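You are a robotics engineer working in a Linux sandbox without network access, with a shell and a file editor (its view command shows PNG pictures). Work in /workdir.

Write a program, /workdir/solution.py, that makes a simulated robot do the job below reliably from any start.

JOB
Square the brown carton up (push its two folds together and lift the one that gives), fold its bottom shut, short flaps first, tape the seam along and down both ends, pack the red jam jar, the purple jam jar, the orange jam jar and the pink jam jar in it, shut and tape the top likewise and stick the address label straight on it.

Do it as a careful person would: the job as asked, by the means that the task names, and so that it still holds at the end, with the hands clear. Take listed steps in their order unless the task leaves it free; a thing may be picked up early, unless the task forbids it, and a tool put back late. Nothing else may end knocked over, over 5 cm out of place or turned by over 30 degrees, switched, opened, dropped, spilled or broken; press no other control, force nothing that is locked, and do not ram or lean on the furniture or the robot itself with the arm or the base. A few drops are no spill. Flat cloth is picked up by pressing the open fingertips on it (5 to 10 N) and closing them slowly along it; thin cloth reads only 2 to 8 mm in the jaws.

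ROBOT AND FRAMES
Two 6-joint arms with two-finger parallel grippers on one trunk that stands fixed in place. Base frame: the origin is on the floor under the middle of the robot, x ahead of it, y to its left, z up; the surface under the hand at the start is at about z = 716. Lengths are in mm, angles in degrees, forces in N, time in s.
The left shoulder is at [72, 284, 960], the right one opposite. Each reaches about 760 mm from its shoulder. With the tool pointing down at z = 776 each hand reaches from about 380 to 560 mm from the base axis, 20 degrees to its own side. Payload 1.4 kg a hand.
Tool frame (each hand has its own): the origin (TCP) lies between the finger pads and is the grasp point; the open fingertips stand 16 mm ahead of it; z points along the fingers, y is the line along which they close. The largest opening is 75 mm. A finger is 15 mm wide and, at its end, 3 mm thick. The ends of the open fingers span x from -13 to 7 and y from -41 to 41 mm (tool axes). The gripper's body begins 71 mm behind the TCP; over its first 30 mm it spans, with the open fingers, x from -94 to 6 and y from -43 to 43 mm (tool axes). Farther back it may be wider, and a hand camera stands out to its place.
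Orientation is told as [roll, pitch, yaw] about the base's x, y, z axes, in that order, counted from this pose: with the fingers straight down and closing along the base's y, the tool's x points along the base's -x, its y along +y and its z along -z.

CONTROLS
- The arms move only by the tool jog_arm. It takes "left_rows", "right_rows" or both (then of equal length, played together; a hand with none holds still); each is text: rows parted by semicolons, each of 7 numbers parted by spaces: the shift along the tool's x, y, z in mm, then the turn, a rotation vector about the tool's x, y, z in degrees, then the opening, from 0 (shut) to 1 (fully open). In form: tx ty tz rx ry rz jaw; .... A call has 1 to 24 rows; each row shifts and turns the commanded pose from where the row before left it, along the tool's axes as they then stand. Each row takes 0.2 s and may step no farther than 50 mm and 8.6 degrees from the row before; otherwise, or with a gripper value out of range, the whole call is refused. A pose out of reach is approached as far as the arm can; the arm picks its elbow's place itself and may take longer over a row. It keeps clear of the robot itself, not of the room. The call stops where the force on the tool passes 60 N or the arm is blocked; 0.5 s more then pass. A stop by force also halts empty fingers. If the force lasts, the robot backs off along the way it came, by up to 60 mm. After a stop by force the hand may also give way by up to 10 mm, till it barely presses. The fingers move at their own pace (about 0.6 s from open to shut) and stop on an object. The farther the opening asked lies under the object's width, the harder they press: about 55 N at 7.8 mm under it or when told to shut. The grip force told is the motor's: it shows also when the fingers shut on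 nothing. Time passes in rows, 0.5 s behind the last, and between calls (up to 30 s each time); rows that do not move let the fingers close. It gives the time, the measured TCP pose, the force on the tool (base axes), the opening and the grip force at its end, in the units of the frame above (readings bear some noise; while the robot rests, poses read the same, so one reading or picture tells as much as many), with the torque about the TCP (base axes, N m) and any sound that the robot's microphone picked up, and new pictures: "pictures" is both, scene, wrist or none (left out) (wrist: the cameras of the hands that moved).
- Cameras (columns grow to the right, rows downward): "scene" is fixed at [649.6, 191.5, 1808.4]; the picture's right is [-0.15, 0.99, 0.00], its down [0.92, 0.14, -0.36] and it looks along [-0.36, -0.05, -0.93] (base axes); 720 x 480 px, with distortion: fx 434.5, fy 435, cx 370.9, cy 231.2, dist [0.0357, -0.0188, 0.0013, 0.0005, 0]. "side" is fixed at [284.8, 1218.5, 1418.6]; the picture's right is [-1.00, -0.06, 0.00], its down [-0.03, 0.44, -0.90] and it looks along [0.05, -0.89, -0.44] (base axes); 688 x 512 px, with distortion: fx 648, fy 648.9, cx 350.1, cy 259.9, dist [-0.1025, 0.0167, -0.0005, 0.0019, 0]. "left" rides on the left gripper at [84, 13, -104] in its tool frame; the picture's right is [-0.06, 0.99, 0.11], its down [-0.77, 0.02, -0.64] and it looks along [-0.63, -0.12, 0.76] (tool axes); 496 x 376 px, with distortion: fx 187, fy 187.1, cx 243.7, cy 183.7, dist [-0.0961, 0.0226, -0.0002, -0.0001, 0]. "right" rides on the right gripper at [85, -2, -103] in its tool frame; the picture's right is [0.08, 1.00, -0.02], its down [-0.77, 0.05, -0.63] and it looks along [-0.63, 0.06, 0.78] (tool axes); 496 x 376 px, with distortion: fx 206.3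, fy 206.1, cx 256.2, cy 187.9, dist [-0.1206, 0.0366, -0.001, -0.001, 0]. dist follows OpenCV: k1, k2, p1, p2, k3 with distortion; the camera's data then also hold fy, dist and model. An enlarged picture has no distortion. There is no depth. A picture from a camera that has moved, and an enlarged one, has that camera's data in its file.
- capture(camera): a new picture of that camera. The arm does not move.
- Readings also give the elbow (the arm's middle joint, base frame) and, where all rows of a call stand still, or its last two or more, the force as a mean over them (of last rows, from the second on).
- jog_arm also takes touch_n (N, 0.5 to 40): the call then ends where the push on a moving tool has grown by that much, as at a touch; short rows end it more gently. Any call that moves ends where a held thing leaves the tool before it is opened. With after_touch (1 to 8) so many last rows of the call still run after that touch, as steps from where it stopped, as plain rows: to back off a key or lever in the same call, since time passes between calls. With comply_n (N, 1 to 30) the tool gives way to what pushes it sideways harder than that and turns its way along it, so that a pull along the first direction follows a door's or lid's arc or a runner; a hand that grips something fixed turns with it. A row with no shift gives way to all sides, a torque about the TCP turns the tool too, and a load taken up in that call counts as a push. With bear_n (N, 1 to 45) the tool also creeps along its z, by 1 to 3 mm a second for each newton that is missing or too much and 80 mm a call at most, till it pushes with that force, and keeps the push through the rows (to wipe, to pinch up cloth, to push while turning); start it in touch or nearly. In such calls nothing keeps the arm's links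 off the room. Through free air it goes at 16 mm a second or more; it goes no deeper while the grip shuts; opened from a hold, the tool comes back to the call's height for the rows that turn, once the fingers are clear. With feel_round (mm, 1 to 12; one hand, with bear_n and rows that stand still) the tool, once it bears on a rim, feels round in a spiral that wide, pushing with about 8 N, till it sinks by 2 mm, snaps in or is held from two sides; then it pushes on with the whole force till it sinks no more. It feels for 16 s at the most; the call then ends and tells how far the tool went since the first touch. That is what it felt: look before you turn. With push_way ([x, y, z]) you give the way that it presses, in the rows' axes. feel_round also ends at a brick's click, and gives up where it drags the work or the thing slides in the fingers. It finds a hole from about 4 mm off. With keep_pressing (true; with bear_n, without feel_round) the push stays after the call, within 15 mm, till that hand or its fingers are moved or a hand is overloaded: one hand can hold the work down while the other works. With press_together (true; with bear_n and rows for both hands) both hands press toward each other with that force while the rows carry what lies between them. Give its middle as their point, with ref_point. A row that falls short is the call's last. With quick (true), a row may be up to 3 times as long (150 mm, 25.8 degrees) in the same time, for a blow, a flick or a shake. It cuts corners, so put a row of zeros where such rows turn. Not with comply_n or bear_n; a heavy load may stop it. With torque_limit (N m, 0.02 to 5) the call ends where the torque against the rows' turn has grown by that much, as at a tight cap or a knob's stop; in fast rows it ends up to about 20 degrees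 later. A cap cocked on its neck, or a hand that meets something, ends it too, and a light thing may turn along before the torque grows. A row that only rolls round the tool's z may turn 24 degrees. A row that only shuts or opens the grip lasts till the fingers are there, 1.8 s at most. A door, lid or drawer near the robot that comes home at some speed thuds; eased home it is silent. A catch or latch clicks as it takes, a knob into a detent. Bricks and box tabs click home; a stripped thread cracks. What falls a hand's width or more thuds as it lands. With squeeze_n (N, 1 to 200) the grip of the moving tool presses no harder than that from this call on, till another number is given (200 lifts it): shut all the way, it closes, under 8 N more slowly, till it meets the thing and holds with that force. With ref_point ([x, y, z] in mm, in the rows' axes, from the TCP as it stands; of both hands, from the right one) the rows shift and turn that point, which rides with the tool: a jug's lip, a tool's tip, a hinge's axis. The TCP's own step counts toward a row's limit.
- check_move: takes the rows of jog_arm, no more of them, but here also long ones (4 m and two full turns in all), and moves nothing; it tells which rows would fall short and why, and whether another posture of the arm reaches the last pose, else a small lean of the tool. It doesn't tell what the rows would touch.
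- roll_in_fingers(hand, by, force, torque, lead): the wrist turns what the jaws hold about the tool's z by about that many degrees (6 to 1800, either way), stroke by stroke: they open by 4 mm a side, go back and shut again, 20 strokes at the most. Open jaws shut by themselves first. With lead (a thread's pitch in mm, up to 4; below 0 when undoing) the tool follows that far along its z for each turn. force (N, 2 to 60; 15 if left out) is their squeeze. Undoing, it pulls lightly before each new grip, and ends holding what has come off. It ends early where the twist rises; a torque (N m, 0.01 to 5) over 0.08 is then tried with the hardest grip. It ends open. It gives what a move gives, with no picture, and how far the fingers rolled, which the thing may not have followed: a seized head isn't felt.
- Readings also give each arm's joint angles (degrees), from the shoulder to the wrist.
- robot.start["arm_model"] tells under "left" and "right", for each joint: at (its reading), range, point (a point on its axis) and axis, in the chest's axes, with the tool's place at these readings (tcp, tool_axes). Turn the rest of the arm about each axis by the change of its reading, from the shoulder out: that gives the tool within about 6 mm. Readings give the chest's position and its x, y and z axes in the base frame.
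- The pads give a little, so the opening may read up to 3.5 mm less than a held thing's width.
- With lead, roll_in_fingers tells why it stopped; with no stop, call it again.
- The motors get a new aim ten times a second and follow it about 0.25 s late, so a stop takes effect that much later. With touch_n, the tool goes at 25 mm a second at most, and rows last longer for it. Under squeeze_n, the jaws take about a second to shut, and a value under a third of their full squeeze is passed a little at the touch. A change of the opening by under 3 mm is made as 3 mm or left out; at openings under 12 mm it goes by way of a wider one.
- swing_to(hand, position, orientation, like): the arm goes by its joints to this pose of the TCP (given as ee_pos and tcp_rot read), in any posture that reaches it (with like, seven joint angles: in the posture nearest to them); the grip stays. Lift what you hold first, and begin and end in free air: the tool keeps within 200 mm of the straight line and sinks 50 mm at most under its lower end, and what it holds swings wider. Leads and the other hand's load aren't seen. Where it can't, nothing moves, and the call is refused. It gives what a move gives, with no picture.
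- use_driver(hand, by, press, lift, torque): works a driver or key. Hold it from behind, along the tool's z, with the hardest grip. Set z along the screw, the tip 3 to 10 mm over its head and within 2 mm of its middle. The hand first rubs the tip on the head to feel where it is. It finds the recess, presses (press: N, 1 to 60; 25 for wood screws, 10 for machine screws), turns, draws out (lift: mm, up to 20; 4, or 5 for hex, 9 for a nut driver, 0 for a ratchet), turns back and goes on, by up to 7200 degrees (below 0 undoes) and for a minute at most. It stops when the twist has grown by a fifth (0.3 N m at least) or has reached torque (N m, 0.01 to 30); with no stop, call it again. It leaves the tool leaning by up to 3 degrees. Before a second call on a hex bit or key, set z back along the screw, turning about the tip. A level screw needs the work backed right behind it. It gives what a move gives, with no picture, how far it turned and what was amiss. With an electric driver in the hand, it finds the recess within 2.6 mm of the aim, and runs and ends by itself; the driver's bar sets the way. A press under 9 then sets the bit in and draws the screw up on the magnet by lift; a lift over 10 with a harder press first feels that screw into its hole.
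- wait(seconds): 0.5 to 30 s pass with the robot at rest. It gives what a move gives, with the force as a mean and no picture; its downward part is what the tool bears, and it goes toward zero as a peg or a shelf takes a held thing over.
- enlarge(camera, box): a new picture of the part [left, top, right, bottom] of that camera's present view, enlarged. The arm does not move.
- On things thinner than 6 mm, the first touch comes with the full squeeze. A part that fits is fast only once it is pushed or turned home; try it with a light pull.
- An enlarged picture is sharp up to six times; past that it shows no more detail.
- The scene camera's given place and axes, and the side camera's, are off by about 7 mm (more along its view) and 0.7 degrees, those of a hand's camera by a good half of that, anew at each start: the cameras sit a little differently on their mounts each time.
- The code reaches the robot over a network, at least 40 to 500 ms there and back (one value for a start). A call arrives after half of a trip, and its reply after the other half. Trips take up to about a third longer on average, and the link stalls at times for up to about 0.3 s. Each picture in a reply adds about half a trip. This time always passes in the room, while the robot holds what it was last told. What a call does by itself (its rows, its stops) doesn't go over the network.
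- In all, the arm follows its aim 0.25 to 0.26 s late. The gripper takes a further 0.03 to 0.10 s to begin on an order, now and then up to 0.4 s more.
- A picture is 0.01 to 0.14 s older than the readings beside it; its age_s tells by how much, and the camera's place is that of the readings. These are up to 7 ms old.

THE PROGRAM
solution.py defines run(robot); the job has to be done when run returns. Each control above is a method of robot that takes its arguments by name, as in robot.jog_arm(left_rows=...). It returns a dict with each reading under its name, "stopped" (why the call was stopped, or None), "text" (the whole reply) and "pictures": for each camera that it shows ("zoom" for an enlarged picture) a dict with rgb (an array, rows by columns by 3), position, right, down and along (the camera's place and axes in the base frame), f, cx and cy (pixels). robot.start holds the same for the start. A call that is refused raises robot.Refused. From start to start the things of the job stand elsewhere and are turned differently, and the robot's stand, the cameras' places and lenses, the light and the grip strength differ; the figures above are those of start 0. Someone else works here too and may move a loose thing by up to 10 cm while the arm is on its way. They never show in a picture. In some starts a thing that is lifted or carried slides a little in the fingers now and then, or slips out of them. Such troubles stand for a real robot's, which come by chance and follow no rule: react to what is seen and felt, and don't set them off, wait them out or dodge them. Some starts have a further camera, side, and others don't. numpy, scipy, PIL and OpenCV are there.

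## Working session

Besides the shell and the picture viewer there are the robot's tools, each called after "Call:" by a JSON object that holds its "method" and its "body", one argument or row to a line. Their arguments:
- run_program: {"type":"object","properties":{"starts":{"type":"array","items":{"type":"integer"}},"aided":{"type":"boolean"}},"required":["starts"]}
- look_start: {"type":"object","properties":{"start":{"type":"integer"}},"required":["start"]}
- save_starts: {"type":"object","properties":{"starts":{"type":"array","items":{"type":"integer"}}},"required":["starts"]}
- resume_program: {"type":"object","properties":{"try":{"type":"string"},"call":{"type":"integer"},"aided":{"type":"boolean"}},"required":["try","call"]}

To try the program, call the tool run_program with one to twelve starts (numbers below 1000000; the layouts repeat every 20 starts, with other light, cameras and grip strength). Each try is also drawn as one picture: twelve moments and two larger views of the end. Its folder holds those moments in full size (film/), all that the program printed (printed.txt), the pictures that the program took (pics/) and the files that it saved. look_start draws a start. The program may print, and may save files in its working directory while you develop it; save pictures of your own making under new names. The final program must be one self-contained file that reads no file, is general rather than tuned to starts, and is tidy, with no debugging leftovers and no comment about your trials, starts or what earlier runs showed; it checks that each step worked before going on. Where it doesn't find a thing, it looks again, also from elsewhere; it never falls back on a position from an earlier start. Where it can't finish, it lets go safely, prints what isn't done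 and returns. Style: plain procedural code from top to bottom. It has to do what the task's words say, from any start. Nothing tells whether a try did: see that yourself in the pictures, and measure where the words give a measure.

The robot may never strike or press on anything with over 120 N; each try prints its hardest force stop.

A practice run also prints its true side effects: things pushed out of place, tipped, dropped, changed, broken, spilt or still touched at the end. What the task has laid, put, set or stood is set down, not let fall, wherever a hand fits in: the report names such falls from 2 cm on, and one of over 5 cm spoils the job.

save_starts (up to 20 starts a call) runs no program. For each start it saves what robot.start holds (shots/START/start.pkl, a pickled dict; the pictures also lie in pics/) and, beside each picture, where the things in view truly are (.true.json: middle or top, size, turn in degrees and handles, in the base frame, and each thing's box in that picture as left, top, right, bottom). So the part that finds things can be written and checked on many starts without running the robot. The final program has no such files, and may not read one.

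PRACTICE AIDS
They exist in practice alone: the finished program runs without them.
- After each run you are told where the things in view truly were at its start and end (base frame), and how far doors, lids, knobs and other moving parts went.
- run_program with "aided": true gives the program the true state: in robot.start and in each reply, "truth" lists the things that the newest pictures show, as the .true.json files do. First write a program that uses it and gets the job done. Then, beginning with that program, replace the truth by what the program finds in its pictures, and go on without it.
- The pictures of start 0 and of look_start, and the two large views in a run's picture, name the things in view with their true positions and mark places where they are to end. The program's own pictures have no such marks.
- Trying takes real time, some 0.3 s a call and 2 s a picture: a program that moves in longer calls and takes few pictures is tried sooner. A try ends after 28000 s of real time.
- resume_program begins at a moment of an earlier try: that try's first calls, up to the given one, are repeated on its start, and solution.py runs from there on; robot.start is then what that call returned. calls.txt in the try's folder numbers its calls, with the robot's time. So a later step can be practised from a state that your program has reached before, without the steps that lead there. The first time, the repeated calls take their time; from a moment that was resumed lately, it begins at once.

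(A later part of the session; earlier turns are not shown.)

```bash
cd /workdir && cat src/i_pack.py src/k_job.py
```

```text
# ---------------------------------------------------------------- packing the jars

JAMS = {"red": (1.05, 0.2, -0.8), "purple": (0.4, -0.1, -0.9), "orange": (0.7, 0.85, -0.4), "pink": (0.85, -0.1, -0.3)}
SLOTS = {"red": (46, 36), "purple": (46, -36), "orange": (-46, 36), "pink": (-46, -36)}
ON_LID = vec(-2, 0, -3)


def jam_samples(view, lids, lid):
    """The colours that a picture shows of a jar's side, between its lid and its paper band."""
    toward = atan(*(view["eye"] - lid[:3])[1::-1]) + np.linspace(-45, 45, 9)
    points = lid[:3] + lid[3] * np.array([(1.08 * cos(angle), 1.08 * sin(angle), -down) for angle in toward for down in (0.75, 0.9, 1.05)])
    nearer = jar_boxes([one for one in lids if norm(one[:3] - view["eye"]) < norm(lid[:3] - view["eye"])])
    seen = in_sight(view, points) & ~pierced(view, points, joined(disc(lid[:3] - 10 * UP, lid[3] + 3), *[slab(*box) for box in nearer]))
    return sample(view["hues"], project(view, points[None]))[0][seen]


def first_jar(robot, lids, colours):
    """The lid of the jar with the first of the colours."""
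    views = []
    for count in (3, 6) if len(lids) > 1 else ():
        for q in survey_postures(robot, "right", np.array(lids)[:, :3] - 20 * UP, (0.5, 0.7), 260, count):
            swing(robot, right=(*forward("right", q), 0.0))
            views.append(look(robot, "right"))
        samples = [np.vstack([jam_samples(view, lids, lid) for view in views]) for lid in lids]
        if min(map(len, samples)) >= 12:
            seen, known = np.array([np.median(some, axis=0) for some in samples]), np.array([JAMS[colour] for colour in colours])
            log("jams", *[fm(lid[:2]) + fm(x * 100) + str(len(k)) for lid, x, k in zip(lids, seen, samples)], fm(sorted((seen[list(order)] * known).sum() for order in itertools.permutations(range(len(lids))))[-2:], 2))  #DEV
            return lids[max(itertools.permutations(range(len(lids))), key=lambda order: (seen[list(order)] * known).sum())[0]]
    if len(lids) > 1:
        raise Trouble("the jams' colours cannot be seen")
    return lids[0]


def jar_grasp(lid):
    """The tool's axes for taking a jar by its lid, as upright as the reach and the neighbours allow."""
    def merit(option):
        R = about(2, option[0]) @ about(1, option[1]) @ about(0, option[2]) @ DOWN_POSE
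        least = ease([hold("right", lid[:3] + UP * rise, R, 1.0, at=ON_LID) for rise in (0, 28)], ())
        return min(least, 16) + min(least, 24) / 4 - norm(option[1:]) / 2 - abs(wrap(option[0])) / 100, R

    best = max(grid(np.arange(-180, 180, 12), (0, 5, -5, 10, -10, 16, -16), (0, 6, -6)), key=lambda option: merit(option)[0])
    log("grasp", fm(best), "%.0f" % merit(best)[0])  #DEV
    return merit(best)[1]


def take_jar(robot, colours):
    """Takes the jar of the first of the colours that are left, and gives its height."""
    for _ in range(4):
        lids = see_jars(robot, overview(robot), len(colours))
        lid = first_jar(robot, lids, colours)
        others = jar_boxes([one for one in lids if one is not lid])
        S["things"]["jars"] = others
        R = jar_grasp(lid)
        S["things"]["jars"] = jar_boxes(lids)
        swing(robot, watching("left", carton_frame()[0], 40), tip("right", lid[:3] + 55 * UP, R, 1.0))
        again = find_lids(look(robot, "right"), lid, 45, lid[2] - S["table"], lid[3] + np.arange(-0.5, 2.1, 0.5))
        if again and norm(again[0][:2] - lid[:2]) < 25:
            break
    else:
        raise Trouble("the jar does not stay in its place")
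    # The hand's camera judges best across its view.
    lid[:2] += (R @ ((again[0] - lid)[:3] @ R * (0.5, 1, 0)))[:2]
    height, around = JAR_SHAPE * lid[3], [hold("right", lid[:3], R, 1.0, at=ON_LID)]
    home_in(robot, ROOM, shifted(around, 28 * UP))
    work(robot, ROOM, around, step=8)
    grip(robot, right=0.0)
    peek_jars(robot, "gripped")  #DEV
    if abs(opening("right") - 2 * lid[3]) > 7:
        raise Trouble("the jar was missed")
    S["things"]["jars"] = others
    take_up(ROOM, [hold("right", lid[:3], R, at=ON_LID)], np.array([(*ON_LID - down * R[2], lid[3] + 4) for down in (22, height - 22)]), 1.4, -30 * R[2])
    work(robot, ROOM, [hold("right", lid[:3] + UP * rise, R, at=ON_LID) for rise in (28, 98)])
    work(robot, ROOM, [hold("right", lid[:3] + 100 * UP + from_beam("right"), R, at=ON_LID)])
    return ON_LID - height * R[2]


def pack_jar(robot, colour):
    foot = take_jar(robot, list(JAMS)[list(JAMS).index(colour):])
    x, y = SLOTS[colour]

    def lowered(height, jaw=0.0):
        return [hold("right", vec(x, y, height + 2 * CARD - ON_BOTTOM), axes(-UP, y * Y), jaw, at=foot)]

    def locate(robot):
        return see_standing(robot, ("left",), free=())

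    frame = approach(robot, locate(robot), lowered(192), locate)
    home_in(robot, frame, lowered(188))
    home_in(robot, frame, sum(map(lowered, np.linspace(165, 45, 5)), []), step=12)
    work(robot, frame, lowered(20), lowered(-2), step=8)
    peek_jars(robot, "in", frame)  #DEV
    if opening("right") < 35:
        raise Trouble("the jar was lost")
    let_loose("right")
    work(robot, frame, lowered(0))
    jaw = (opening("right") + 14) / 75
    grip(robot, right=jaw)
    work(robot, frame, *[lowered(height, jaw) for height in np.linspace(25, 160, 6)], step=15)
    peek_jars(robot, "out", frame)  #DEV
    lid = frame[0] + frame[1] @ vec(x, y, 0), 30, norm(foot - ON_LID) + 2 * CARD
    search(robot, "packed jar", lambda _, view: find_lids(view, *lid, clearness=0.38) or None, "right", look(robot, "right"))


# ---------------------------------------------------------------- the job

def look_round(robot):
    """Finds all things, and chooses where the carton is to stand and the gun to lie in the meantime."""
    get_to_know_arms(robot)
    take_stock(robot)
    note_carton(S["carton"])
    S["spot"], most = work_spot()
    log("spot", fm(S["spot"]), round(most))  #DEV
    S["park"], most = gun_park()
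    log("park", fm(S["park"]), round(most))  #DEV
    S["gun's home"] = S["gun"]


def ready_gun(robot):
    """Lays the gun out of the work's way, and so that it can be taken for taping."""
    take_gun(robot, False)
    lay_gun(robot, False, S["park"])


def shut_and_tape(robot):
    tried = S["failures"] > 0
    if tried:
        see_flaps(robot)
    set_right(robot)
    if (tried or flap([LEFT, RIGHT]).max() > 4) and flap([FAR, NEAR]).min() < 8 and flap([LEFT, RIGHT]).min() > -20:
        spread_long_flaps(robot)
    fold_flaps(robot)
    tape_seam(robot)
    if not is_shut(robot):
        raise Trouble("the flaps are not shut")


def return_gun(robot):
    home = S["gun's home"]
    take_gun(robot, False)
    lay_gun(robot, False, home + min(short_of_room(home), 35) * X)
    see_gun(robot)
    log("gun back", fm(S["gun"] - home))  #DEV
    if norm((S["gun"] - home)[:2]) > 45 or abs(wrap(S["gun"][2] - home[2])) > 20:
        raise Trouble("the tape gun is not back in its place")


def clear_hand(robot, hand):
    """Eases the hands off what they press on. Then one of them puts back what it carries and draws away."""
    move(robot, *[(*pose(one), None) for one in HANDS], or_less=True)
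    if S["load"][hand][1].any() and opening(hand) < 8:
        let_loose(hand)
    if hand in S["taken"]:
        work(robot, ROOM, [hold(hand, fingertip(hand) + 60 * UP, pose(hand)[1])], or_less=True)
        reach(robot, ROOM, shifted(S["taken"][hand], 40 * UP), step=22)
        work(robot, ROOM, S["taken"][hand], step=8, or_less=True)
        let_loose(hand)
    free = [hold(hand, fingertip(hand), pose(hand)[1], min(opening(hand) / 75 + 0.25, 1.0))]
    work(robot, ROOM, free, free, free, *[shifted(free, from_beam(hand) + rise * UP, 30) for rise in (40, 100)], or_less=True)


def let_go(robot):
    for hand in sorted(HANDS, key=lambda hand: hand in S["taken"]):
        for _ in range(2):
            try:
                clear_hand(robot, hand)
                break
            except (Trouble, robot.Refused) as trouble:
                print("The %s hand could not be cleared: %s." % (hand, trouble))


STEPS = [("find the things", look_round),
         ("lay the tape gun ready", ready_gun),
         ("square the carton up", square_up),
         ("stand the carton up", stand_up),
         ("shut and tape the bottom", shut_and_tape),
         ("turn the carton over", turn_over),
         ("set the carton straight", set_right),
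         *[("pack the %s jam jar" % colour, lambda robot, colour=colour: pack_jar(robot, colour)) for colour in JAMS],
         ("shut and tape the top", shut_and_tape),
         ("put the tape gun back", return_gun),
         ("lay the label on", lay_label),
         ("press the label down", press_label)]


def run(robot):
    robot = begin(robot)  #DEV
    wake(robot)
    for k, (name, step) in enumerate(STEPS):
        log("=====", k, name, round(time.time() - DEV["t0"]))  #DEV
        for failures in range(5):
            S["failures"] = failures
            try:
                step(robot)
                break
            except (Trouble, robot.Refused) as trouble:
                print("Could not %s: %s." % (name, trouble))
                log("TROUBLE", trouble, where(trouble))  #DEV
                let_go(robot)
        else:
            return print("Not done: %s." % ", ".join(name for name, _ in STEPS[k:]))
    print("The carton is packed, taped and labelled.")
    log("===== ALL DONE", round(time.time() - DEV["t0"]))  #DEV
```

```bash
cd /workdir && sed -n '/^\[287\]/,/^\[393\]/p' runs/100_start119/log.txt | cut -c1-200 | head -90; ls runs/100_start119/pics | awk -F_ '$1>=286 && $1<=395' | tr '\n' ' '
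```

```text
[287] see 3 (411,97,772) y33 t90 r0 sk92 (90,90,90,90)(14,0,0,-1) (0.89) sd0.6 
[287] ===== 7 pack the red jam jar 1176
[289] tray (0.94,452.00,-240.00,27.00,196.00)
[290] lid  0.91 (399.0,-207.0,796.9,23.0)
[290] lid  0.88 (463.0,-183.0,796.9,23.0)
[290] lid  0.85 (425.0,-274.0,796.9,23.0)
[290] lid  0.81 (494.0,-283.0,796.9,23.0)
[290] lid  0.91 (399.0,-207.0,793.8,23.0)
[290] lid  0.88 (464.0,-183.0,793.8,23.0)
[290] lid  0.85 (426.0,-274.0,793.8,23.5)
[290] lid  0.81 (494.0,-283.0,793.8,23.0)
[297] jams (399,-207)(118,29,-122)56 (464,-183)(80,156,-103)65 (426,-274)(45,-27,-119)54 (494,-283)(95,-11,-52)43 (6.30,6.81)
[297] grasp (60,0,0) 20
[299] LID 0.70 (398.0,-209.0,793.8,23.5)
[300]    lag (0,-1,-1)
[302] @ gripped g48.8 F (0,-0,-1)
[306] see 2 (411,97,772) y33 t90 r0 sk92 (90,90,90,90)(14,1,2,-1) (0.78,0.78) sd0.7 
[306]    ~lean r 17
[309] see 2 (408,94,773) y33 t91 r0 sk91 (90,90,90,90)(14,-0,1,1) (0.80) sd0.9 
[309]    ~lean r 17
[310]    ~lean r 16
[311]    lag (0,2,-1)
[311]    ~lean r 14
[312]    lag (-4,4,-34)
[313]    lag (-4,10,-29)
[314]    lag (-7,-10,21)
[315]    lag (-2,-6,20)
[316] TROUBLE the hand is held back <lambda>:2316 pack_jar:2103 home_in:1184
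[317]    ~lean l 14
[323]    renew r 23 (0.1,-0.8,-0.3) (0.0,0.0,0.0)
[327] tray (0.93,452.00,-240.00,27.00,196.00)
[328] lid  0.92 (398.0,-206.0,796.9,23.0)
[328] lid  0.87 (463.0,-183.0,796.9,23.0)
[328] lid  0.85 (425.0,-274.0,796.9,23.0)
[328] lid  0.80 (494.0,-283.0,796.9,23.0)
[328] lid  0.91 (398.0,-206.0,793.8,23.0)
[328] lid  0.88 (464.0,-183.0,793.8,23.0)
[328] lid  0.85 (426.0,-274.0,793.8,23.5)
[328] lid  0.81 (494.0,-283.0,793.8,23.0)
[335] jams (398,-206)(117,28,-122)58 (464,-183)(80,155,-108)68 (426,-274)(44,-30,-123)54 (494,-283)(96,-11,-56)43 (6.39,6.88)
[335] grasp (60,0,0) 20
[337] LID 0.67 (397.0,-208.0,793.8,23.5)
[338]    lag (0,-0,-1)
[340] @ gripped g48.7 F (0,-0,-1)
[344] see 2 (397,117,772) y35 t91 r0 sk90 (90,90,90,90)(14,0,0,2) (0.87) sd0.8 
[344]    ~lean r 18
[347] see 2 (396,117,772) y35 t91 r0 sk90 (90,90,90,90)(14,1,-1,2) (0.92) sd0.8 
[347]    ~lean r 18
[348]    ~lean r 18
[349]    lag (2,1,4)
[349]    ~lean r 16
[350]    lag (-2,-1,-12)
[350]    ~lean r 8
[351]    lag (-1,-0,-2)
[351]    ~lean r 8
[352] @ in g48.7 F (2,4,-10)
[354]    ~lean r 16
[355] @ out g62.7 F (0,-0,1)
[356] LID 0.88 (456.9,116.1,795.3,23.5)
[356] ===== 8 pack the purple jam jar 1433
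[358]    renew r 22 (-0.6,0.7,-0.3) (-0.5,0.2,-0.0)
[359] tray (0.90,452.00,-240.00,27.00,196.00)
[360] lid  0.87 (463.0,-183.0,796.9,23.0)
[360] lid  0.84 (425.0,-274.0,796.9,23.0)
[360] lid  0.81 (494.0,-283.0,796.9,23.0)
[360] lid  0.87 (464.0,-183.0,793.8,23.0)
[360] lid  0.84 (426.0,-274.0,793.8,23.5)
[360] lid  0.81 (494.0,-283.0,793.8,23.0)
[367] jams (464,-183)(76,148,-86)77 (426,-274)(41,-27,-115)54 (494,-283)(93,-10,-50)44 (3.69,4.31)
[367] grasp (0,0,0) 22
[369] LID 0.77 (426.0,-278.0,793.8,24.0)
[370]    lag (1,-1,-2)
[372] @ gripped g48.4 F (0,-0,-0)
[376] see 2 (439,54,773) y22 t91 r0 sk90 (90,90,90,90)(14,0,-0,3) (0.13,0.88) sd0.6 
[376]    ~lean r 15
[379] see 2 (439,54,773) y22 t91 r0 sk90 (90,90,90,90)(14,0,-1,3) (0.91) sd0.8 
[379]    ~lean r 15
[380]    ~lean r 15
[381]    lag (2,-0,6)
[381]    ~lean r 15
[382]    lag (-1,1,-5)
[382]    ~lean r 13
[383]    lag (-0,-2,-8)
[384]    lag (1,-0,-3)
[385] @ in g48.4 F (3,-2,-7)
[387]    ~lean r 12
[388] @ out g62.4 F (1,0,-0)
[392]    renew r 21 (-0.9,-0.8,-0.5) (0.0,0.0,0.0)
[393] lid  0.60 (528.5,-18.7,796.7,23.5)
289_zoom.json 289_zoom.png 290_left.json 290_left.png 291_right.json 291_right.png 293_zoom.json 293_zoom.png 294_left.json 294_left.png 295_right.json 295_right.png 304_zoom.json 304_zoom.png 305_left.json 305_left.png 306_right.json 306_right.png 312_zoom.json 312_zoom.png 313_left.json 313_left.png 314_right.json 314_right.png 317_zoom.json 317_zoom.png 318_left.json 318_left.png 319_right.json 319_right.png 329_zoom.json 329_zoom.png 330_left.json 330_left.png 331_right.json 331_right.png 333_scene.json 333_scene.png 334_zoom.json 334_zoom.png 335_right.json 335_right.png 337_right.json 337_right.png 339_right.json 339_right.png 341_right.json 341_right.png 343_right.json 343_right.png 349_zoom.json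 349_zoom.png 350_left.json 350_left.png 353_zoom.json 353_zoom.png 354_left.json 354_left.png 373_scene.json 373_scene.png 374_zoom.json 374_zoom.png 375_right.json 375_right.png 377_right.json 377_right.png 379_right.json 379_right.png 381_right.json 381_right.png 383_right.json 383_right.png 389_zoom.json 389_zoom.png 390_left.json 390_left.png 393_zoom.json 393_zoom.png 394_left.json 394_left.png 
```

```bash
cd /workdir && cat dev/v.py; python3 dev/v.py 4 480 100/119:308,309,346,347,356,375,376,378
```

```text
# usage: v.py cols width run:call[,call...] ...   (montage of kept views -> out/a.png)
import sys,glob,pickle,cv2
from PIL import Image,ImageDraw
cols,w=int(sys.argv[1]),int(sys.argv[2]); ims=[]
for a in sys.argv[3:]:
    r,cs=a.split(':'); r=r.replace('/','_start')
    for c in cs.split(','):
        for f in glob.glob('/workdir/runs/%s/views/%03d_*'%(r,int(c))):
            i=Image.fromarray(cv2.imdecode(pickle.load(open(f,'rb'))['rgb'],1)); i=i.resize((w,int(i.height*w/i.width)),Image.LANCZOS)
            ImageDraw.Draw(i).text((3,3),r+' '+c,fill=(255,255,0)); ims.append(i)
rows=[ims[k:k+cols] for k in range(0,len(ims),cols)]; hs=[max(i.height for i in r) for r in rows]
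M=Image.new('RGB',(w*cols,sum(hs)))
for j,r in enumerate(rows):
    for k,i in enumerate(r): M.paste(i,(k*w,sum(hs[:j])))
M.save('/workdir/out/a.png')
```

View /workdir/out/a.png

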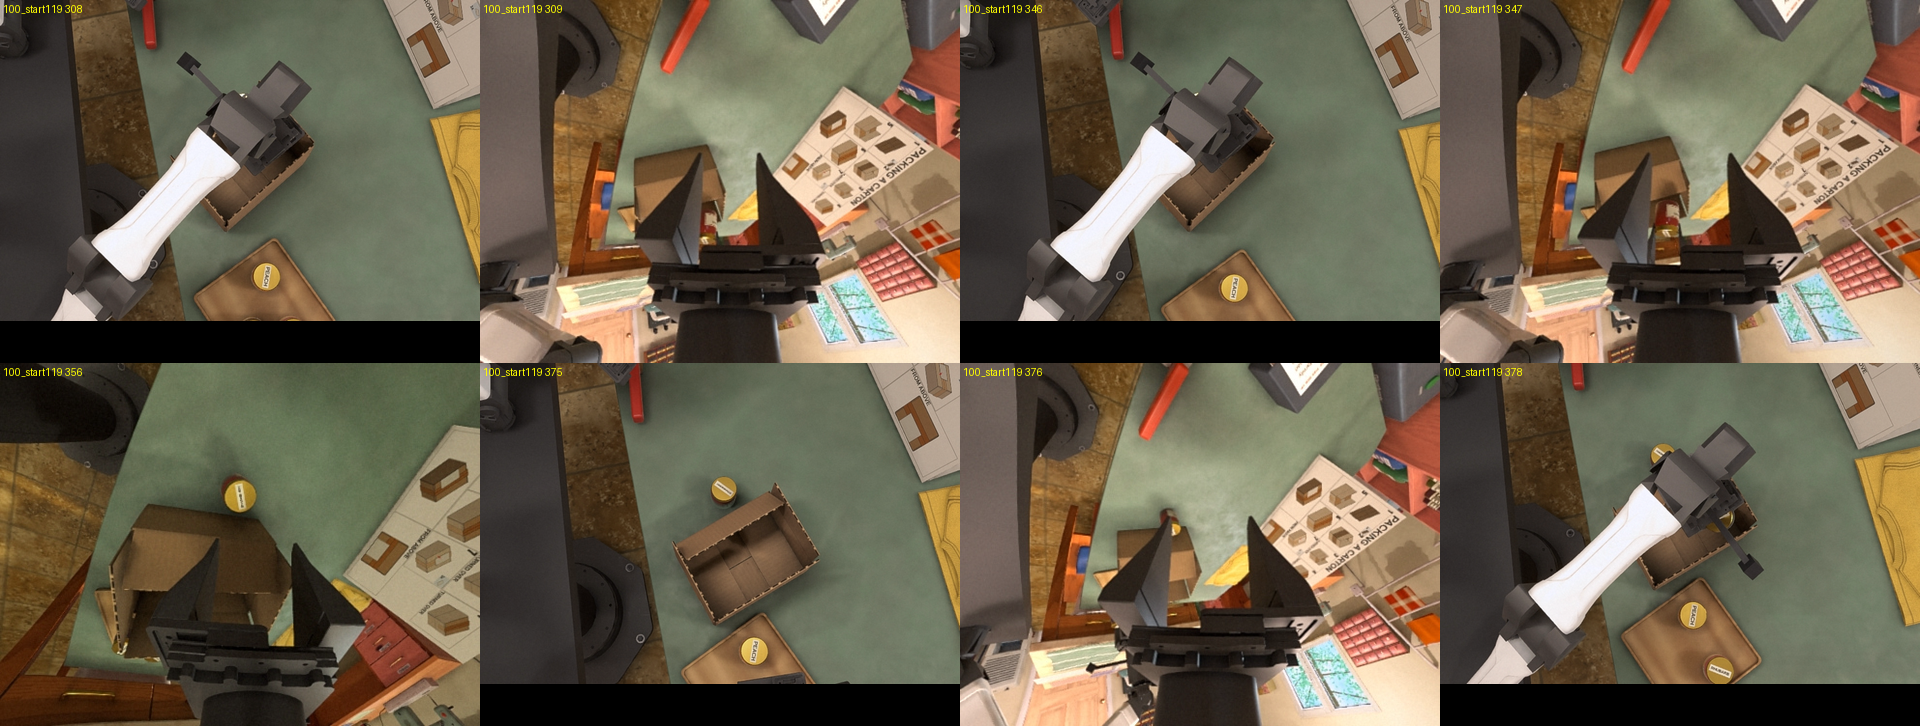

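```bash
cd /workdir && cat src/d_survey.py; grep -n "def find_lids" -A32 src/c_vision.py
```

```text
# ---------------------------------------------------------------- getting to know the arms

def survey_postures(robot, hand, points, steepness, distance, count):
    """Postures far apart from each other, on the hand's own side, from which its camera sees some points."""
    view, side = look(robot, hand), 1 if hand == "left" else -1
    q = np.random.default_rng(1).uniform((-60, -15, 40, -78, 25, -112), (60, 85, 165, 78, 155, 112), (30000, 6))
    spheres = balls(hand, q)
    q = q[(room(spheres, hand).min(axis=0) > 40) & ((side * spheres[..., 1] - spheres[..., 3]).min(axis=1) > 45)]
    p, R = forward(hand, view["arms"][hand][0])
    eye, A = R.T @ (view["eye"] - p), R.T @ view["axes"]
    sights = []
    for p, R, spheres in zip(*forward(hand, q), balls(hand, q)):
        trial = dict(view, eye=p + R @ eye, axes=R @ A, balls=spheres[:16])
        away = trial["eye"] - points.mean(axis=0)
        steep = unit(away)[2]
        sights.append(in_sight(trial, points).mean() - 3 * abs(steep - np.clip(steep, *steepness)) - max(0, norm(away) - distance) / 300)
    q = q[np.array(sights) >= min(0.78, np.sort(sights)[-60])]
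    scaled, chosen = q / vec(25, 25, 30, 40, 35, 70), [0]
    for _ in range(count):
        chosen.append(norm(scaled[:, None] - scaled[chosen]).min(axis=1).argmax())
    return sorted(q[chosen[1:]], key=lambda one: one[5])


def sighting(view):
    """The flat carton's pose in a camera's own axes, with the weights that its six numbers deserve, or None."""
    doubt = np.r_[30, 30, 30, 5, 5, 5, np.zeros(9)]
    numbers, cover, share = fit([develop(view)], brown, upper_face, S["carton"], doubt, (60, 30, 15, 8, 4, 4))
    log("sight", view["n"], view["camera"], fm((numbers - S["carton"])[:6], 1), fm(np.sqrt(np.diag(cover)), 1), "%.2f" % share)  #DEV
    if share < 0.6:
        return None
    A, arm = carton_axes(numbers), np.radians(numbers[PLACE] - view["eye"])
    spin, wobble = np.eye(6), np.eye(6)
    spin[3:, 3:], wobble[:3, 3:] = A[:, [2, 0, 1]], np.cross(arm, np.eye(3))
    cover = 2 * spin @ cover @ spin.T + wobble * vec(0.7, 0.7, 0.7, 0.15, 0.15, 0.15) ** 2 @ wobble.T * (view["camera"] in HANDS)
    return view, (numbers[PLACE] - view["eye"]) @ view["axes"], view["axes"].T @ A, np.linalg.inv(np.linalg.cholesky(cover))


def calibrate(views):
    """Finds the arms' and the cameras' errors that make all pictures agree on the flat carton. Gives the pictures that do."""
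    sightings = [found for found in map(sighting, views) if found]
    # For each arm: the joints' offsets, the base's shift and tilt, the camera's shift and turn. Then the scene camera's, and the hand cameras' scale.
    usual = np.r_[np.tile(np.r_[0, 0.25, 0.3, np.zeros(7), -0.7, np.zeros(6)], 2), np.zeros(6), 1.008]
    spread = np.r_[np.tile(np.repeat([0.5, 2.2, 20, 0.3, 3, 0.25], [3, 3, 3, 2, 3, 3]), 2), 4, 4, 10, 0.45, 0.45, 0.45, 0.01]

    def misses(x):
        parts = [(x[4:] - usual) / spread]
        S["carton"][:4], S["mount"]["scene"] = x[:4], x[38:44]
        for hand, arm in zip(HANDS, x[4:38].reshape(2, -1)):
            S["offsets"][hand], S["mount"][hand] = arm[:6], arm[11:]
            S["base"][hand] = BASE[hand] + arm[6:9], from_rotvec(vec(*arm[9:11], 0))
            ahead = BASE[hand] + vec(280, 0, -100)
            parts.append((forward(hand, joints(hand, *rectified(hand, ahead, DOWN_POSE)) + arm[:6])[0] - ahead - 3 * UP) / 4)
        for view, place, A, weights in sightings:
            eye, C = camera_pose(view)
            parts.append(weights @ np.r_[eye + C @ place * x[44] ** (view["camera"] in HANDS) - x[:3], rotvec(C @ A @ about(2, -x[3]))])
        return np.concatenate(parts)

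    solved = least_squares(misses, np.r_[S["carton"][:4], usual], loss="soft_l1", f_scale=2.0, ftol=1e-4, x_scale=np.r_[5, 5, 5, 1, spread])
    left_over = norm(misses(solved.x)[len(usual) + 6:].reshape(-1, 6))
    S["table"] = S["carton"][2] - CARD / 2
    log("calib", fm(S["carton"][:4], 1), fm(left_over), "scale %.3f" % solved.x[44], *[fm(a, 1) for a in solved.x[4:38].reshape(2, -1)])  #DEV
    return [view for (view, *_), miss in zip(sightings, left_over) if miss < 8]


def overview(robot, hands=HANDS):
    """A picture of the whole table, with the arms out of the way."""
    swing(robot, **{hand: aside(hand) for hand in hands})
    S["scene"] = look(robot, "scene")
    return S["scene"]


def watching(hand, point, aside=0.0):
    """A waypoint from which a hand's camera, held high and some degrees to the side, looks toward a place."""
    way = about(2, aside) @ unit((point - BASE[hand]) * (1, 1, 0))
    place = vec(*(BASE[hand] + 270 * way)[:2], S["table"] + 290)
    return tip(hand, place, lean(way, 22, about(2, -1.5 * aside) @ -way))


def other_views(robot, hand):
    """Pictures from above and from a hand's camera, with that hand in one place after the other."""
    yield overview(robot, [hand])
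    for y in (150, 450, 900):
        swing(robot, **{hand: watching(hand, vec(450, y if hand == "left" else -y, 0))})
        yield from (look(robot, camera) for camera in (hand, "scene"))


def search(robot, name, finder, hand, view=None):
    """What a finder gives from the picture at hand, or else from other views."""
    for view in itertools.chain([view or look(robot, "scene")], other_views(robot, hand)):
        found = finder(robot, view)
        if found is not None:
            return found
    raise Trouble("the %s was not found" % name)


def get_to_know_arms(robot):
    """Looks at the flat carton from many postures, which shows the arms' and cameras' errors and the table's height."""
    S["things"] = {"low things": [(vec(500, 0, 700), np.eye(3), vec(500, 900, 130))], "placard": [(vec(900, 0, 700), np.eye(3), vec(320, 900, 320))],
                   "bench": [(vec(300, -900, 700), np.eye(3), vec(600, 440, 200))]}
    grip(robot, 0.0, 0.0)
    for _ in range(3):
        S["carton"] = search(robot, "carton", lambda _, view: find_flat_carton(view), "left", overview(robot))
        middle = S["carton"][PLACE] + 75 * carton_axes(S["carton"])[:, 0]
        views = [look(robot, "scene", middle, 260)]
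        angles = np.arange(0, 360, 15)
        rim = np.column_stack([np.clip(250 * cos(angles), -180, 180), np.clip(180 * sin(angles), -130, 130), 0 * angles])
        for pair in zip(*[survey_postures(robot, hand, middle + rim @ carton_axes(S["carton"]).T, (0.55, 1), 480, 12) for hand in HANDS]):
            swing(robot, *[(*forward(hand, q), 0.0) for hand, q in zip(HANDS, pair)])
            S["reading"] = robot.wait(seconds=0.5)
            views += [look(robot, hand) for hand in HANDS]
        calibrate(views)
        good = calibrate(views)
        tints = {camera: [view["tint"] for view in good if view["camera"] == camera] for camera in S["mount"]}
        if tints["scene"] and min(len(tints[hand]) for hand in HANDS) >= 8:
            S["tint"] = {camera: np.median(seen, axis=0) for camera, seen in tints.items()}
            return
    raise Trouble("the pictures of the carton do not agree")


def find_jars(robot, view, count):
    """The lids of the jars that are still to be packed; their size tells their height."""
    tray = lying(S["tray"], 40)[0]
    near = look(robot, "scene", tray, 210) if view["camera"] == "scene" else view
    height, (middle, A) = 74, carton_frame()
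    for _ in range(2):
        lids = [lid for lid in find_lids(near, tray, 210, height) if box_gap(lid[None], middle, A, HALF_BULK) > -35][:count]
        if len(lids) < count:
            return None
        height = TRAY_FLOOR + JAR_SHAPE * np.mean(lids, axis=0)[3]
    return lids


def jar_boxes(lids):
    return [(lid[:3] - UP * 37, about(2, yaw), vec(27, 12, 37)) for lid in lids for yaw in (0, 45, 90, 135)]


def see_jars(robot, view, count):
    S["tray"] = search(robot, "tray", find_tray, "right", view)
    lids = search(robot, "set of jars", lambda robot, view: find_jars(robot, view, count), "right", view)
    S["things"].update(tray=tray_boxes(S["tray"]), jars=jar_boxes(lids))
    return lids


def take_stock(robot):
    """Finds all things on the table."""
    view = overview(robot)
    S["on table"] = find_table(view)
    S["gun"] = search(robot, "tape gun", find_gun, "left", view)
    S["label"] = search(robot, "label", find_label, "left", view)
    see_jars(robot, view, 4)
    S["things"] = {"gun": gun_boxes(S["gun"]), "feeder": feeder_boxes(S["label"]), "tray": S["things"]["tray"], "jars": S["things"]["jars"]}
    known = covered(view, joined(carton_slabs(S["carton"]), *[slab(*box) for boxes in S["things"].values() for box in boxes]), 10)
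    S["things"].update(placard=find_placard(view, known), cloth=find_cloth(view), bench=find_bench())
353:def find_lids(view, around, reach, height, radii=np.arange(21, 28, 0.5), clearness=0.48):
354-    """The round edges of a lid's size near a place, as x, y, z and radius, the clearest first."""
355-    steps, (x, y), found = np.arange(-reach, reach + 1.0), np.mgrid[-30:31, -30:31], []
356-    points = table_grid(around[0] + steps, around[1] + steps, height)
357-    light = cv2.GaussianBlur(np.log(sample(view["rgb"], project(view, points)) + 10), (0, 0), 0.6)
358-    edges = np.nan_to_num(((np.gradient(light, axis=0) + 1j * np.gradient(light, axis=1)) ** 2).sum(axis=2))
359-    edges /= np.abs(edges) + 0.01
360-    for radius in radii:
361-        ring = np.exp(-(np.hypot(x, y) - radius) ** 2 + 2j * np.arctan2(y, x))
362-        score = (cv2.filter2D(edges.real, -1, ring.real) + cv2.filter2D(edges.imag, -1, ring.imag)) / np.abs(ring).sum()
363-        peaks = (score > clearness) & (score == cv2.dilate(score, np.ones((9, 9))))
364-        found += [(value, *point, radius) for value, point in zip(score[peaks], points[peaks])]
365-    lids = []
366-    for value, *lid in sorted(found, reverse=True):
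367-        if all(norm(known[:2] - lid[:2]) > 40 for known in lids):
368-            tell_lid(view, value, lid)  #DEV
369-            lids.append(vec(*lid))
370-    return lids
371-
372-
373-def largest_patch(mask):
374-    """The corners, in x and y, of the hull round a map's largest patch."""
375-    patch = max(cv2.findContours(mask.astype(np.uint8), cv2.RETR_EXTERNAL, cv2.CHAIN_APPROX_SIMPLE)[0], key=cv2.contourArea, default=None)
376-    if patch is None or cv2.contourArea(patch) * CELL ** 2 < 12000:
377-        return np.zeros((0, 2))
378-    return cv2.approxPolyDP(cv2.convexHull(patch), 2, True)[:, 0, ::-1] * CELL + (MAP_X[0], MAP_Y[0])
379-
380-
381-def find_placard(view, known):
382-    """A box that holds the placard, leaning back from the line of its foot."""
383-    pale = from_above(view, lambda hues: np.minimum(hues[..., 0] - hues[..., 1] / 3 - 0.05, -yellow(hues))) > 0
384-    pale &= ~known & (S["on table"] > 8) & (MAP_X > 500)[:, None]
385-    corners = largest_patch(cv2.morphologyEx(cv2.medianBlur(pale.astype(np.uint8), 7), cv2.MORPH_OPEN, np.ones((7, 7))))
```

```bash
cd /workdir && cat src/g_fold.py
```

```text
# ---------------------------------------------------------------- standing the carton up

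# A standing carton's frame lies at its middle, with x along the seam, away from the robot. The flaps that are up count as the top ones.
ON_FLAPS, ON_BOTTOM, HALF_BULK, PINCH_HIGH = HALF_HIGH + FLAP, HALF_HIGH + CARD, vec(104, 79, 125), 102


def resting(middle, turned, skew, below, above):
    """The numbers of a carton with its middle at a place."""
    numbers = np.r_[0, 0, 0, turned, skew, np.full(4, below), above]
    numbers[PLACE] = middle - carton_slabs(numbers)[0][:4].mean(axis=0)
    return numbers


def carton_frame():
    return carton_slabs(S["carton"])[0][:4].mean(axis=0), about(2, S["carton"][YAW])


def see_standing(robot, cameras=HANDS, free=None, others=()):
    taped = S["carton"][BOTTOM][0] > 45
    doubt = np.r_[20, 20, 1.0 * taped, 10, 1.5 * taped, 0, 1 if taped else 12, np.zeros(4), np.full(4, 4)]
    see_carton(robot, doubt, cameras, cameras if free is None else free, others)
    return carton_frame()


def watch_carton(robot, hands=HANDS):
    swing(robot, **{hand: watching(hand, carton_frame()[0]) for hand in hands})


def flap_pinch(hand, end, slant, jaw, skew=90.0):
    """A hand's fingers astride the upright short flap at the far (1) or the near (-1) end, slanting in from the hand's side."""
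    side, A = (1 if hand == "left" else -1), about(2, 90 - skew)
    point = end * HALF_LONG * X + side * 15 * A[:, 1] + PINCH_HIGH * UP
    return [hold(hand, point, A @ lean(-side * Y, slant, side * Y), jaw, at=0 * X)]


def pinch_flap(robot, hand):
    grip(robot, **{hand: 0.0})
    if opening(hand) < 1.0:
        raise Trouble("the flap was missed")


SLANTS = (52, 60, 44, 68, 36)


def uprighting(hand, askew):
    """The frames through which the carton goes from lying to standing, told by the short wall that a hand holds.
    A pinch that comes askew by some degrees first turns the carton on the table."""
    wall, W, _ = (part[3 if hand == "left" else 1] for part in carton_slabs(S["carton"]))
    B = np.column_stack([W[:, 2], -W[:, 0], -W[:, 1]]) @ about(1, askew)
    wall, (goal, E) = wall - PINCH_HIGH * (W[:, 1] + B[:, 2]), lying(S["spot"] - (0, 0, 10), ON_FLAPS)
    frames = [(wall + HALF_LONG * B[:, 0], B)]
    for part in np.linspace(0, 1, 13):
        A = from_rotvec(rotvec(E @ B.T) * part) @ B
        middle = wall + (goal - HALF_LONG * E[:, 0] - wall) * part + HALF_LONG * A[:, 0]
        middle[2] = S["table"] + np.interp(part, (0, 0.5, 1), (8, 25, 16)) + np.abs(A[2]) @ HALF_BULK
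        frames.append((middle, A))
    return frames + [(middle - 14 * UP, A)]


def stand_up(robot):
    """Takes the squared carton by a bottom flap and stands it on its top flaps."""
    def merit(option):
        hand, slant, askew = option
        frames, bulk = uprighting(hand, askew)[::2], grid(*np.linspace(-HALF_BULK, HALF_BULK, 5).T, [0])
        gap = min(room(carried(*frame, bulk), None, ("carton",))[1:].min() for frame in frames)
        return min(ease([moved(frame, flap_pinch(hand, -1, slant, 0.8))[0] for frame in frames]), 20) + min(gap, 10) / 2 - askew / 3

    hand, slant, askew = max([(hand, slant, askew) for hand in HANDS[::-1] for slant in SLANTS for askew in range(0, 30, 5)], key=merit)
    log("pinch", hand, slant, askew, round(merit((hand, slant, askew)) + askew / 3))  #DEV
    around, pinch = (flap_pinch(hand, -1, slant, jaw) for jaw in (0.8, 0.0))
    swing(robot, **{other(hand): aside(other(hand))})
    approach(robot, uprighting(hand, askew)[0], shifted(around, 0, 70), lambda robot: see_lying(robot) and uprighting(hand, askew)[0])
    frames = uprighting(hand, askew)
    work(robot, frames[0], shifted(around, 0, 70), around)
    pinch_flap(robot, hand)
    peek(robot, "pinched")  #DEV
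    work(robot, ROOM, *[moved(frame, pinch) for frame in frames[1:]], step=15)
    peek(robot, "stood")  #DEV
    grip(robot, **{hand: 0.8})
    work(robot, frames[-1], shifted(around, 30 * UP, 45))
    side = 1 if hand == "left" else -1
    note_carton(resting(lying(S["spot"], ON_FLAPS)[0], (S["spot"][2] - 6 - 6 * side, 90, 0), 94 - 6 * side, 0, -17 * vec(1 + side, 0, 1 - side, 0)))


def wall_clamp(x, z, squeeze, out=0.0, bearing=0.0):
    """Fingertips on both long walls, between which the carton can swing."""
    return opposed(hold("left", vec(x, 78.5 + out, z), lean(vec(0.3, -1, 0), 48, -X), 0.0, UP * bearing),
                   hold("right", vec(x, -78.5 - out, z), lean(vec(0.3, 1, 0), 48, -X), 0.0, UP * bearing), squeeze)


def move_by_flaps(robot, goal):
    """Takes the open carton by both short flaps, squares it and stands it at a goal."""
    frame, skew = carton_frame(), S["carton"][SKEW]
    grasps = [(hand, end, easiest(SLANTS, lambda slant: [moved(at, flap_pinch(hand, end, slant, 0.8, skew)) for at in (frame, goal)]))
              for hand, end in zip(HANDS, (1, -1))]

    def pinches(jaw, skew):
        return sum((flap_pinch(*grasp, jaw, skew) for grasp in grasps), [])

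    frame = approach(robot, frame, shifted(pinches(0.8, skew), 35 * UP, 45), see_standing)
    work(robot, frame, pinches(0.8, skew))
    grip(robot, 0.0, 0.0)
    peek(robot, "both")  #DEV
    work(robot, ROOM, moved(frame, shifted(pinches(0.0, skew), 10 * UP)), moved(goal, shifted(pinches(0.0, 90 - 0.8 * (skew - 90)), 10 * UP)),
         moved(goal, shifted(pinches(0.0, 90), 10 * UP) + pinches(0.0, 90)), degrees=4)
    peek(robot, "trued")  #DEV
    grip(robot, 0.6, 0.6)
    work(robot, goal, shifted(pinches(0.6, 90), 35 * UP, 45))


def move_by_walls(robot, goal):
    reach(robot, carton_frame(), wall_clamp(0, 30, 0, 40))
    work(robot, carton_frame(), wall_clamp(0, 10, 0, 15), wall_clamp(0, 10, 0), wall_clamp(0, 10, 7))
    work(robot, goal, wall_clamp(0, 10, 7), wall_clamp(0, 10, 7), wall_clamp(0, 10, 0), wall_clamp(0, 30, 0, 40))


def set_right(robot):
    """Stands the carton square on the spot where it is worked on, aiming past the spot if it stays behind."""
    lead = np.zeros(3)
    for moves in range(5):
        watch_carton(robot)
        middle, upright = see_standing(robot)[0], flap(NEAR) < 10
        miss = S["spot"] - (*middle[:2], S["carton"][YAW])
        off = max(norm(miss[:2]) / 16, abs(miss[2]) / 5, upright * abs(S["carton"][SKEW] - 90) / 3)
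        if off < (1 if upright else 1.5) + max(moves - 2, 0) / 2:
            return
        lead = np.clip(lead + 0.7 * miss * (moves > 0), (-25, -25, -20), (25, 25, 20))
        (move_by_flaps if upright else move_by_walls)(robot, lying(S["spot"] + lead, middle[2] - S["table"]))
        note_carton(resting(vec(*S["spot"][:2], middle[2]), (S["spot"][2], 90, 0), 90, S["carton"][BOTTOM][0], S["carton"][TOP]))
    raise Trouble("the carton does not stand square")


# ---------------------------------------------------------------- folding

ALL = LEFT, FAR, RIGHT, NEAR = [0, 1, 2, 3]
SHORT_HINGE = 44.4
ELASTIC = 14.0      # degrees that a flap folds before its crease yields


def flap_push(hand, hinge, out, angle, radius, R, force, jaw=0.0, at=FINGERTIP):
    """A finger on the outside of a flap that is folded in by an angle."""
    along, normal = UP * cos(angle) - out * sin(angle), out * cos(angle) + UP * sin(angle)
    return hold(hand, hinge + along * radius + normal * 3 + UP * 2 * sin(angle), R, jaw, -force * normal, at)


def pushing(one, push):
    return (*one[:4], push, one[5])


def bearing_down(one):
    """A hold whose push is turned a little downward, so that the carton neither tips nor slides."""
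    level, down = one[4] * (1, 1, 0), -one[4][2]
    return pushing(one, unit(level) * max(norm(level) - down / 4, 0) - UP * (down + norm(level) / 4))


def far_pinch(jaw, force=0.0):
    return hold("left", vec(HALF_LONG, 10, SHORT_HINGE + 58), lean(-Y, 28, Y), jaw, -UP * force)


def near_folder(angle, force, radius=66, jaw=0.0):
    return flap_push("right", vec(-HALF_LONG, -14, SHORT_HINGE), -X, angle, radius, lean(vec(1, 0.4, 0), 35, -Y), force, jaw, vec(0, -39 * jaw, 16))


def near_holder(angle, force, jaw=0.55):
    """The right hand with one finger on the near short flap and the other before the near wall, which keeps the carton from sliding."""
    return near_folder(angle, force, 28, jaw)


def far_folder(angle, force, radius=66):
    """The open left hand with one finger on the far short flap."""
    return bearing_down(flap_push("left", vec(HALF_LONG, 10, SHORT_HINGE), X, angle, radius, lean(-Y, 28, Y), force, 1.0, vec(0, 40, 16)))


def both_holder(force):
    """The open left hand with a finger on each short flap."""
    return hold("left", vec(0, 10, SHORT_HINGE + 2), lean(-Y, 28, Y), 1.0, -UP * force)


def right_bender(angle, jaw, force=0.0):
    """The right hand's fingers astride the near end of the right long flap, turning with it."""
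    A = about(0, -angle)
    return [hold("right", vec(-77, -HALF_SHORT, HALF_HIGH) + 54 * A[:, 2], A @ lean(X, 60, -X), jaw, -UP * force, 0 * X)]


def right_finger(angle, force, radius, x=0.0, roll=0.0):
    way = vec(0.3, 1, 0)
    return bearing_down(flap_push("right", vec(x, -HALF_SHORT, HALF_HIGH), -Y, angle, radius, lean(way, 39, way) @ about(2, roll), force))


def right_folder(angle, force):
    """The right hand on the right long flap, rolled so that its camera passes the left hand."""
    return right_finger(angle, force, np.interp(angle, (50, 90), (60, 50)), roll=20)


def left_folder(angle, force):
    return flap_push("left", vec(0, HALF_SHORT, HALF_HIGH), Y, angle, np.interp(angle, (-30, 10, 90), (52, 57, 53)), lean(-Y, 37, -X), force)


def seam_holder(force, angle=90.0, radius=87):
    """The right hand's fingers over the edge of the right long flap; when it is shut, they lie across the seam."""
    return [right_finger(angle, force, radius, 30)]


def side_holder(force):
    return [right_finger(90, force, 27)]


def spreaders(angle, force):
    """Fingertips inside both long flaps, which they bend outward by an angle."""
    return opposed(*[flap_push(hand, vec(0, side * HALF_SHORT, HALF_HIGH), -side * Y, angle - flap(which), 55, lean(-side * Y, 12, -X), 0)
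                     for hand, side, which in (("left", 1, LEFT), ("right", -1, RIGHT))], -force)


def sprung(angles):
    """Where flaps come to rest after they have been folded to some angles."""
    return np.minimum(angles, np.maximum(0.7 * (angles - ELASTIC), 0))


def flap(which):
    return S["carton"][TOP][which]


def with_flap(which, angle):
    numbers = S["carton"].copy()
    numbers[TOP][which] = angle
    return numbers


def note_flap(which, angle):
    note_carton(with_flap(which, angle))


def see_flaps(robot):
    """Finds where each flap has come to rest after the hands have let go."""
    watch_carton(robot)
    see_standing(robot, others=[with_flap(ALL, sprung(flap(ALL)))])
    for pair in ([LEFT, RIGHT], [FAR, NEAR], [LEFT, RIGHT]):
        see_standing(robot, others=[with_flap(pair, angles) for angles in grid(*[(angle, 0, 25, 52, 88) for angle in flap(pair)])[1:]])


def is_shut(robot):
    """Whether the flaps, all folded by now, stay down without the hands."""
    watch_carton(robot)
    see_standing(robot, others=[with_flap([LEFT, RIGHT], sprung(90))])
    return flap(ALL).min() > 75


def fold(robot, frame, anchor, folder, which, goal, force):
    """Folds a flap to an angle while the other hand holds the carton, pushing harder or softer as the flap lags or leads."""
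    def pair(angle):
        pusher = folder(angle, np.interp(angle, (rest, yielding), (0, force)))
        return opposed(anchor, pushing(pusher, pusher[4] * UP), max(pusher[4] @ inward, 0))

    upright, shut, rest, yielding = folder(0, 0)[1], folder(90, 0)[1], flap(which), max(flap(which), 0) / 0.7 + ELASTIC
    inward, hinge = unit((shut - upright) * (1, 1, 0)), vec(*upright[:2], shut[2])
    angles = [rest] + [angle for angle in (24, 42, 60) if yielding < angle < goal - 15] + [goal]
    for first, last in zip(angles, angles[1:]):
        way = sweep(first, last, 4)
        note_flap(which, last)
        for _ in range(4):
            work(robot, frame, *map(pair, way))
            finger = upright - lag_of(frame, folder(0, 0)) + lag_of(frame, anchor) * (1, 1, 0) - hinge
            lag = wrap(last - atan(finger @ inward, finger[2]))
            tell_fold(robot, frame, pair(last)[::-1], last, force, lag)  #DEV
            force, way = np.clip(force + lag * (0.08 + 0.12 * sin(last) ** 2), 2, 10), [last]
            if lag < 9:
                break
        note_flap(which, np.clip(last - lag, rest, 100))
        if not -22 < lag < 16:
            raise Trouble("the flap does not fold")


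def spread_long_flaps(robot):
    """Bends the long flaps outward, since one that leans in catches the edges of the short ones."""
    inside = spreaders(-22, 0)
    frame = approach(robot, carton_frame(), shifted(inside, 60 * UP), see_standing)
    work(robot, frame, inside, spreaders(0, 0), spreaders(14, 6), spreaders(22, 6), spreaders(22, 6), spreaders(0, 0), inside, shifted(inside, 60 * UP), step=8)
    note_flap([LEFT, RIGHT], flap([LEFT, RIGHT]) - 6)
    peek(robot, "spread")  #DEV


def crease_near_flap(robot):
    """Holds the carton by the far short flap, folds the near one and lets both go."""
    ready = [far_pinch(0.7)] + shifted([near_folder(flap(NEAR), 0)], -30 * X)
    frame = approach(robot, carton_frame(), shifted(ready, 55 * UP), see_standing)
    work(robot, frame, ready)
    pinch_flap(robot, "left")
    fold(robot, frame, far_pinch(0.0, 6), near_folder, NEAR, 92, 5)
    work(robot, frame, [near_folder(80, 1), near_folder(65, 0)], shifted([near_folder(55, 0), near_folder(55, 0, 25)], vec(-8, 0, 10)), [far_pinch(0.0)], step=8)
    grip(robot, 1.0)
    note_flap(NEAR, sprung(flap(NEAR)))


def fold_short_flaps(robot):
    """Holds the carton by the near short flap and folds the far one. The open left hand is left holding both down."""
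    ready = shifted([far_folder(flap(FAR), 0)], 10 * X) + shifted([near_holder(60, 0, 0.85)], vec(-11, 0, 7))
    if flap(NEAR) < 40 and flap(FAR) < 15:
        crease_near_flap(robot)
    else:
        approach(robot, carton_frame(), shifted(ready, 70 * UP), see_standing)
    frame, radius = carton_frame(), 62
    home_in(robot, frame, ready)
    work(robot, frame, [near_holder(65, 0, 0.85), near_holder(75, 3, 0.85), near_holder(90, 6, 0.85), near_holder(90, 6)], step=8)
    peek(robot, "near")  #DEV
    if lag_of(frame, near_holder(90, 0))[2] < -30:
        raise Trouble("the near flap is not held down")
    note_flap(NEAR, 90)
    fold(robot, frame, near_holder(90, 6), far_folder, FAR, 90, 4.5)
    for tries_left in (3, 2, 1, 0):
        frame = see_standing(robot, ())
        off = abs(lag_of(frame, both_holder(0))[0])
        log("off", round(lag_of(frame, both_holder(0))[0]))  #DEV
        if off < 6.5:
            break
        if off > 25 or not tries_left:
            raise Trouble("the fingers do not come down on both short flaps")
        work(robot, frame, [far_folder(angle, 0) for angle in (80, 60, 45)], [far_folder(angle, max(angle - 55, 0) / 10, radius) for angle in sweep(45, 90)])
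        radius -= lag_of(frame, both_holder(0))[0]
    work(robot, frame, [both_holder(4), both_holder(6), near_holder(90, 2), near_holder(90, 0)], shifted([near_holder(90, 0)], vec(-30, 0, 110)))
    peek(robot, "short")  #DEV


def bend_long_flap(robot, frame):
    """Breaks the right long flap's stiff crease by turning it between the fingers, which does not shove the carton."""
    reach(robot, frame, shifted(right_bender(flap(RIGHT), 0.6), 0, 60))
    work(robot, frame, right_bender(flap(RIGHT), 0.6))
    pinch_flap(robot, "right")
    work(robot, frame, *[right_bender(angle, 0.0, 5) for angle in sweep(flap(RIGHT), 46)], right_bender(26, 0.0), degrees=4)
    grip(robot, right=0.5)
    work(robot, frame, shifted(right_bender(26, 0.5), 0, 60))
    note_flap(RIGHT, sprung(46))
    peek(robot, "bent")  #DEV


def trap_short_flaps(robot):
    """Folds the right long flap over the short ones while the left hand draws out from under it."""
    before = frame = see_standing(robot, ("right",))
    if flap(RIGHT) < 16:
        bend_long_flap(robot, frame)
        frame = see_standing(robot, ())
    # A carton that has slid is held down harder.
    down = -UP * np.interp(norm(frame[0] - before[0]), (5, 12), (6.5, 10))
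    reach(robot, frame, shifted([right_folder(flap(RIGHT), 0)], vec(0, -30, 30)))
    work(robot, frame, shifted([right_folder(flap(RIGHT), 0)], -15 * Y))
    holding = shifted([both_holder(0)], -lag_of(frame, both_holder(0)) * X)
    fold(robot, frame, pushing(*holding, down), right_folder, RIGHT, 66, 6.8)
    work(robot, frame, [pushing(*holding, down), pushing(right_folder(66, 0), -12 * UP)])
    work(robot, frame, shifted(holding, vec(0, 22, 54)), shifted(holding, vec(0, 60, 120)), shifted([left_folder(flap(LEFT), 0)], vec(0, 40, 60)),
         [pushing(right_folder(angle, 0), -12 * UP) for angle in (68, 76, 90)], step=15)
    peek(robot, "out")  #DEV


def hold_seam(robot):
    """Moves the right hand from its long flap to the seam, where it holds both, and takes the left hand away."""
    frame, radius = see_standing(robot, ()), 91
    for _ in range(3):
        work(robot, frame, *[shifted([right_folder(angle, 0)], UP * (90 - angle) / 3) for angle in (75, 60, 45)], shifted(seam_holder(0, 45), 8 * UP),
             *[seam_holder((angle - 50) / 8, angle, radius) for angle in sweep(50, 90)], seam_holder(16, 90, radius))
        _, short, low = lag_of(frame, *seam_holder(0))
        log("seam", round(short), round(low))  #DEV
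        if abs(short) < 6 and max(abs(low), abs(lag_of(frame, left_folder(90, 0))[2])) < 12:
            return work(robot, frame, seam_holder(16) + [left_folder(90, 0)], shifted([left_folder(90, 0)], vec(0, 60, 70)), step=15)
        work(robot, frame, seam_holder(0), shifted(seam_holder(0, 75), 5 * UP))
        radius += np.clip(short, -8, 8)
    raise Trouble("the long flaps do not lie flat")


def fold_flaps(robot):
    """Folds the short flaps, and the long ones over them. The right hand is left holding the seam shut."""
    if flap(RIGHT) < 40:
        fold_short_flaps(robot)
        trap_short_flaps(robot)
    else:
        approach(robot, carton_frame(), shifted([left_folder(flap(LEFT), 0), right_folder(45, 0)], 25 * UP, 45), see_standing)
        work(robot, carton_frame(), [pushing(right_folder(angle, 0), (45 - angle) / 4.5 * UP) for angle in sweep(45, 90)])
    frame = carton_frame()
    log("flat", fm(lag_of(frame, right_folder(90, 0))))  #DEV
    if (np.abs(lag_of(frame, right_folder(90, 0)))[1:] > (18, 12)).any():
        raise Trouble("the long flap has slipped from the finger")
    note_flap([FAR, RIGHT, NEAR], 90)
    frame = see_standing(robot, ("left",))
    reach(robot, frame, shifted([left_folder(flap(LEFT), 0)], vec(0, 40, 60)))
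    work(robot, frame, shifted([left_folder(flap(LEFT), 0)], 25 * Y), [right_folder(90, 14)])
    fold(robot, frame, right_folder(90, 14), left_folder, LEFT, 88, 7.8 if abs(flap(LEFT)) < 20 else 4)
    work(robot, frame, [left_folder(90, 11), right_folder(90, 9)])
    note_flap(ALL, 90)
    robot.wait(seconds=6)
    hold_seam(robot)
    peek(robot, "held", ("scene", "left"))  #DEV
```

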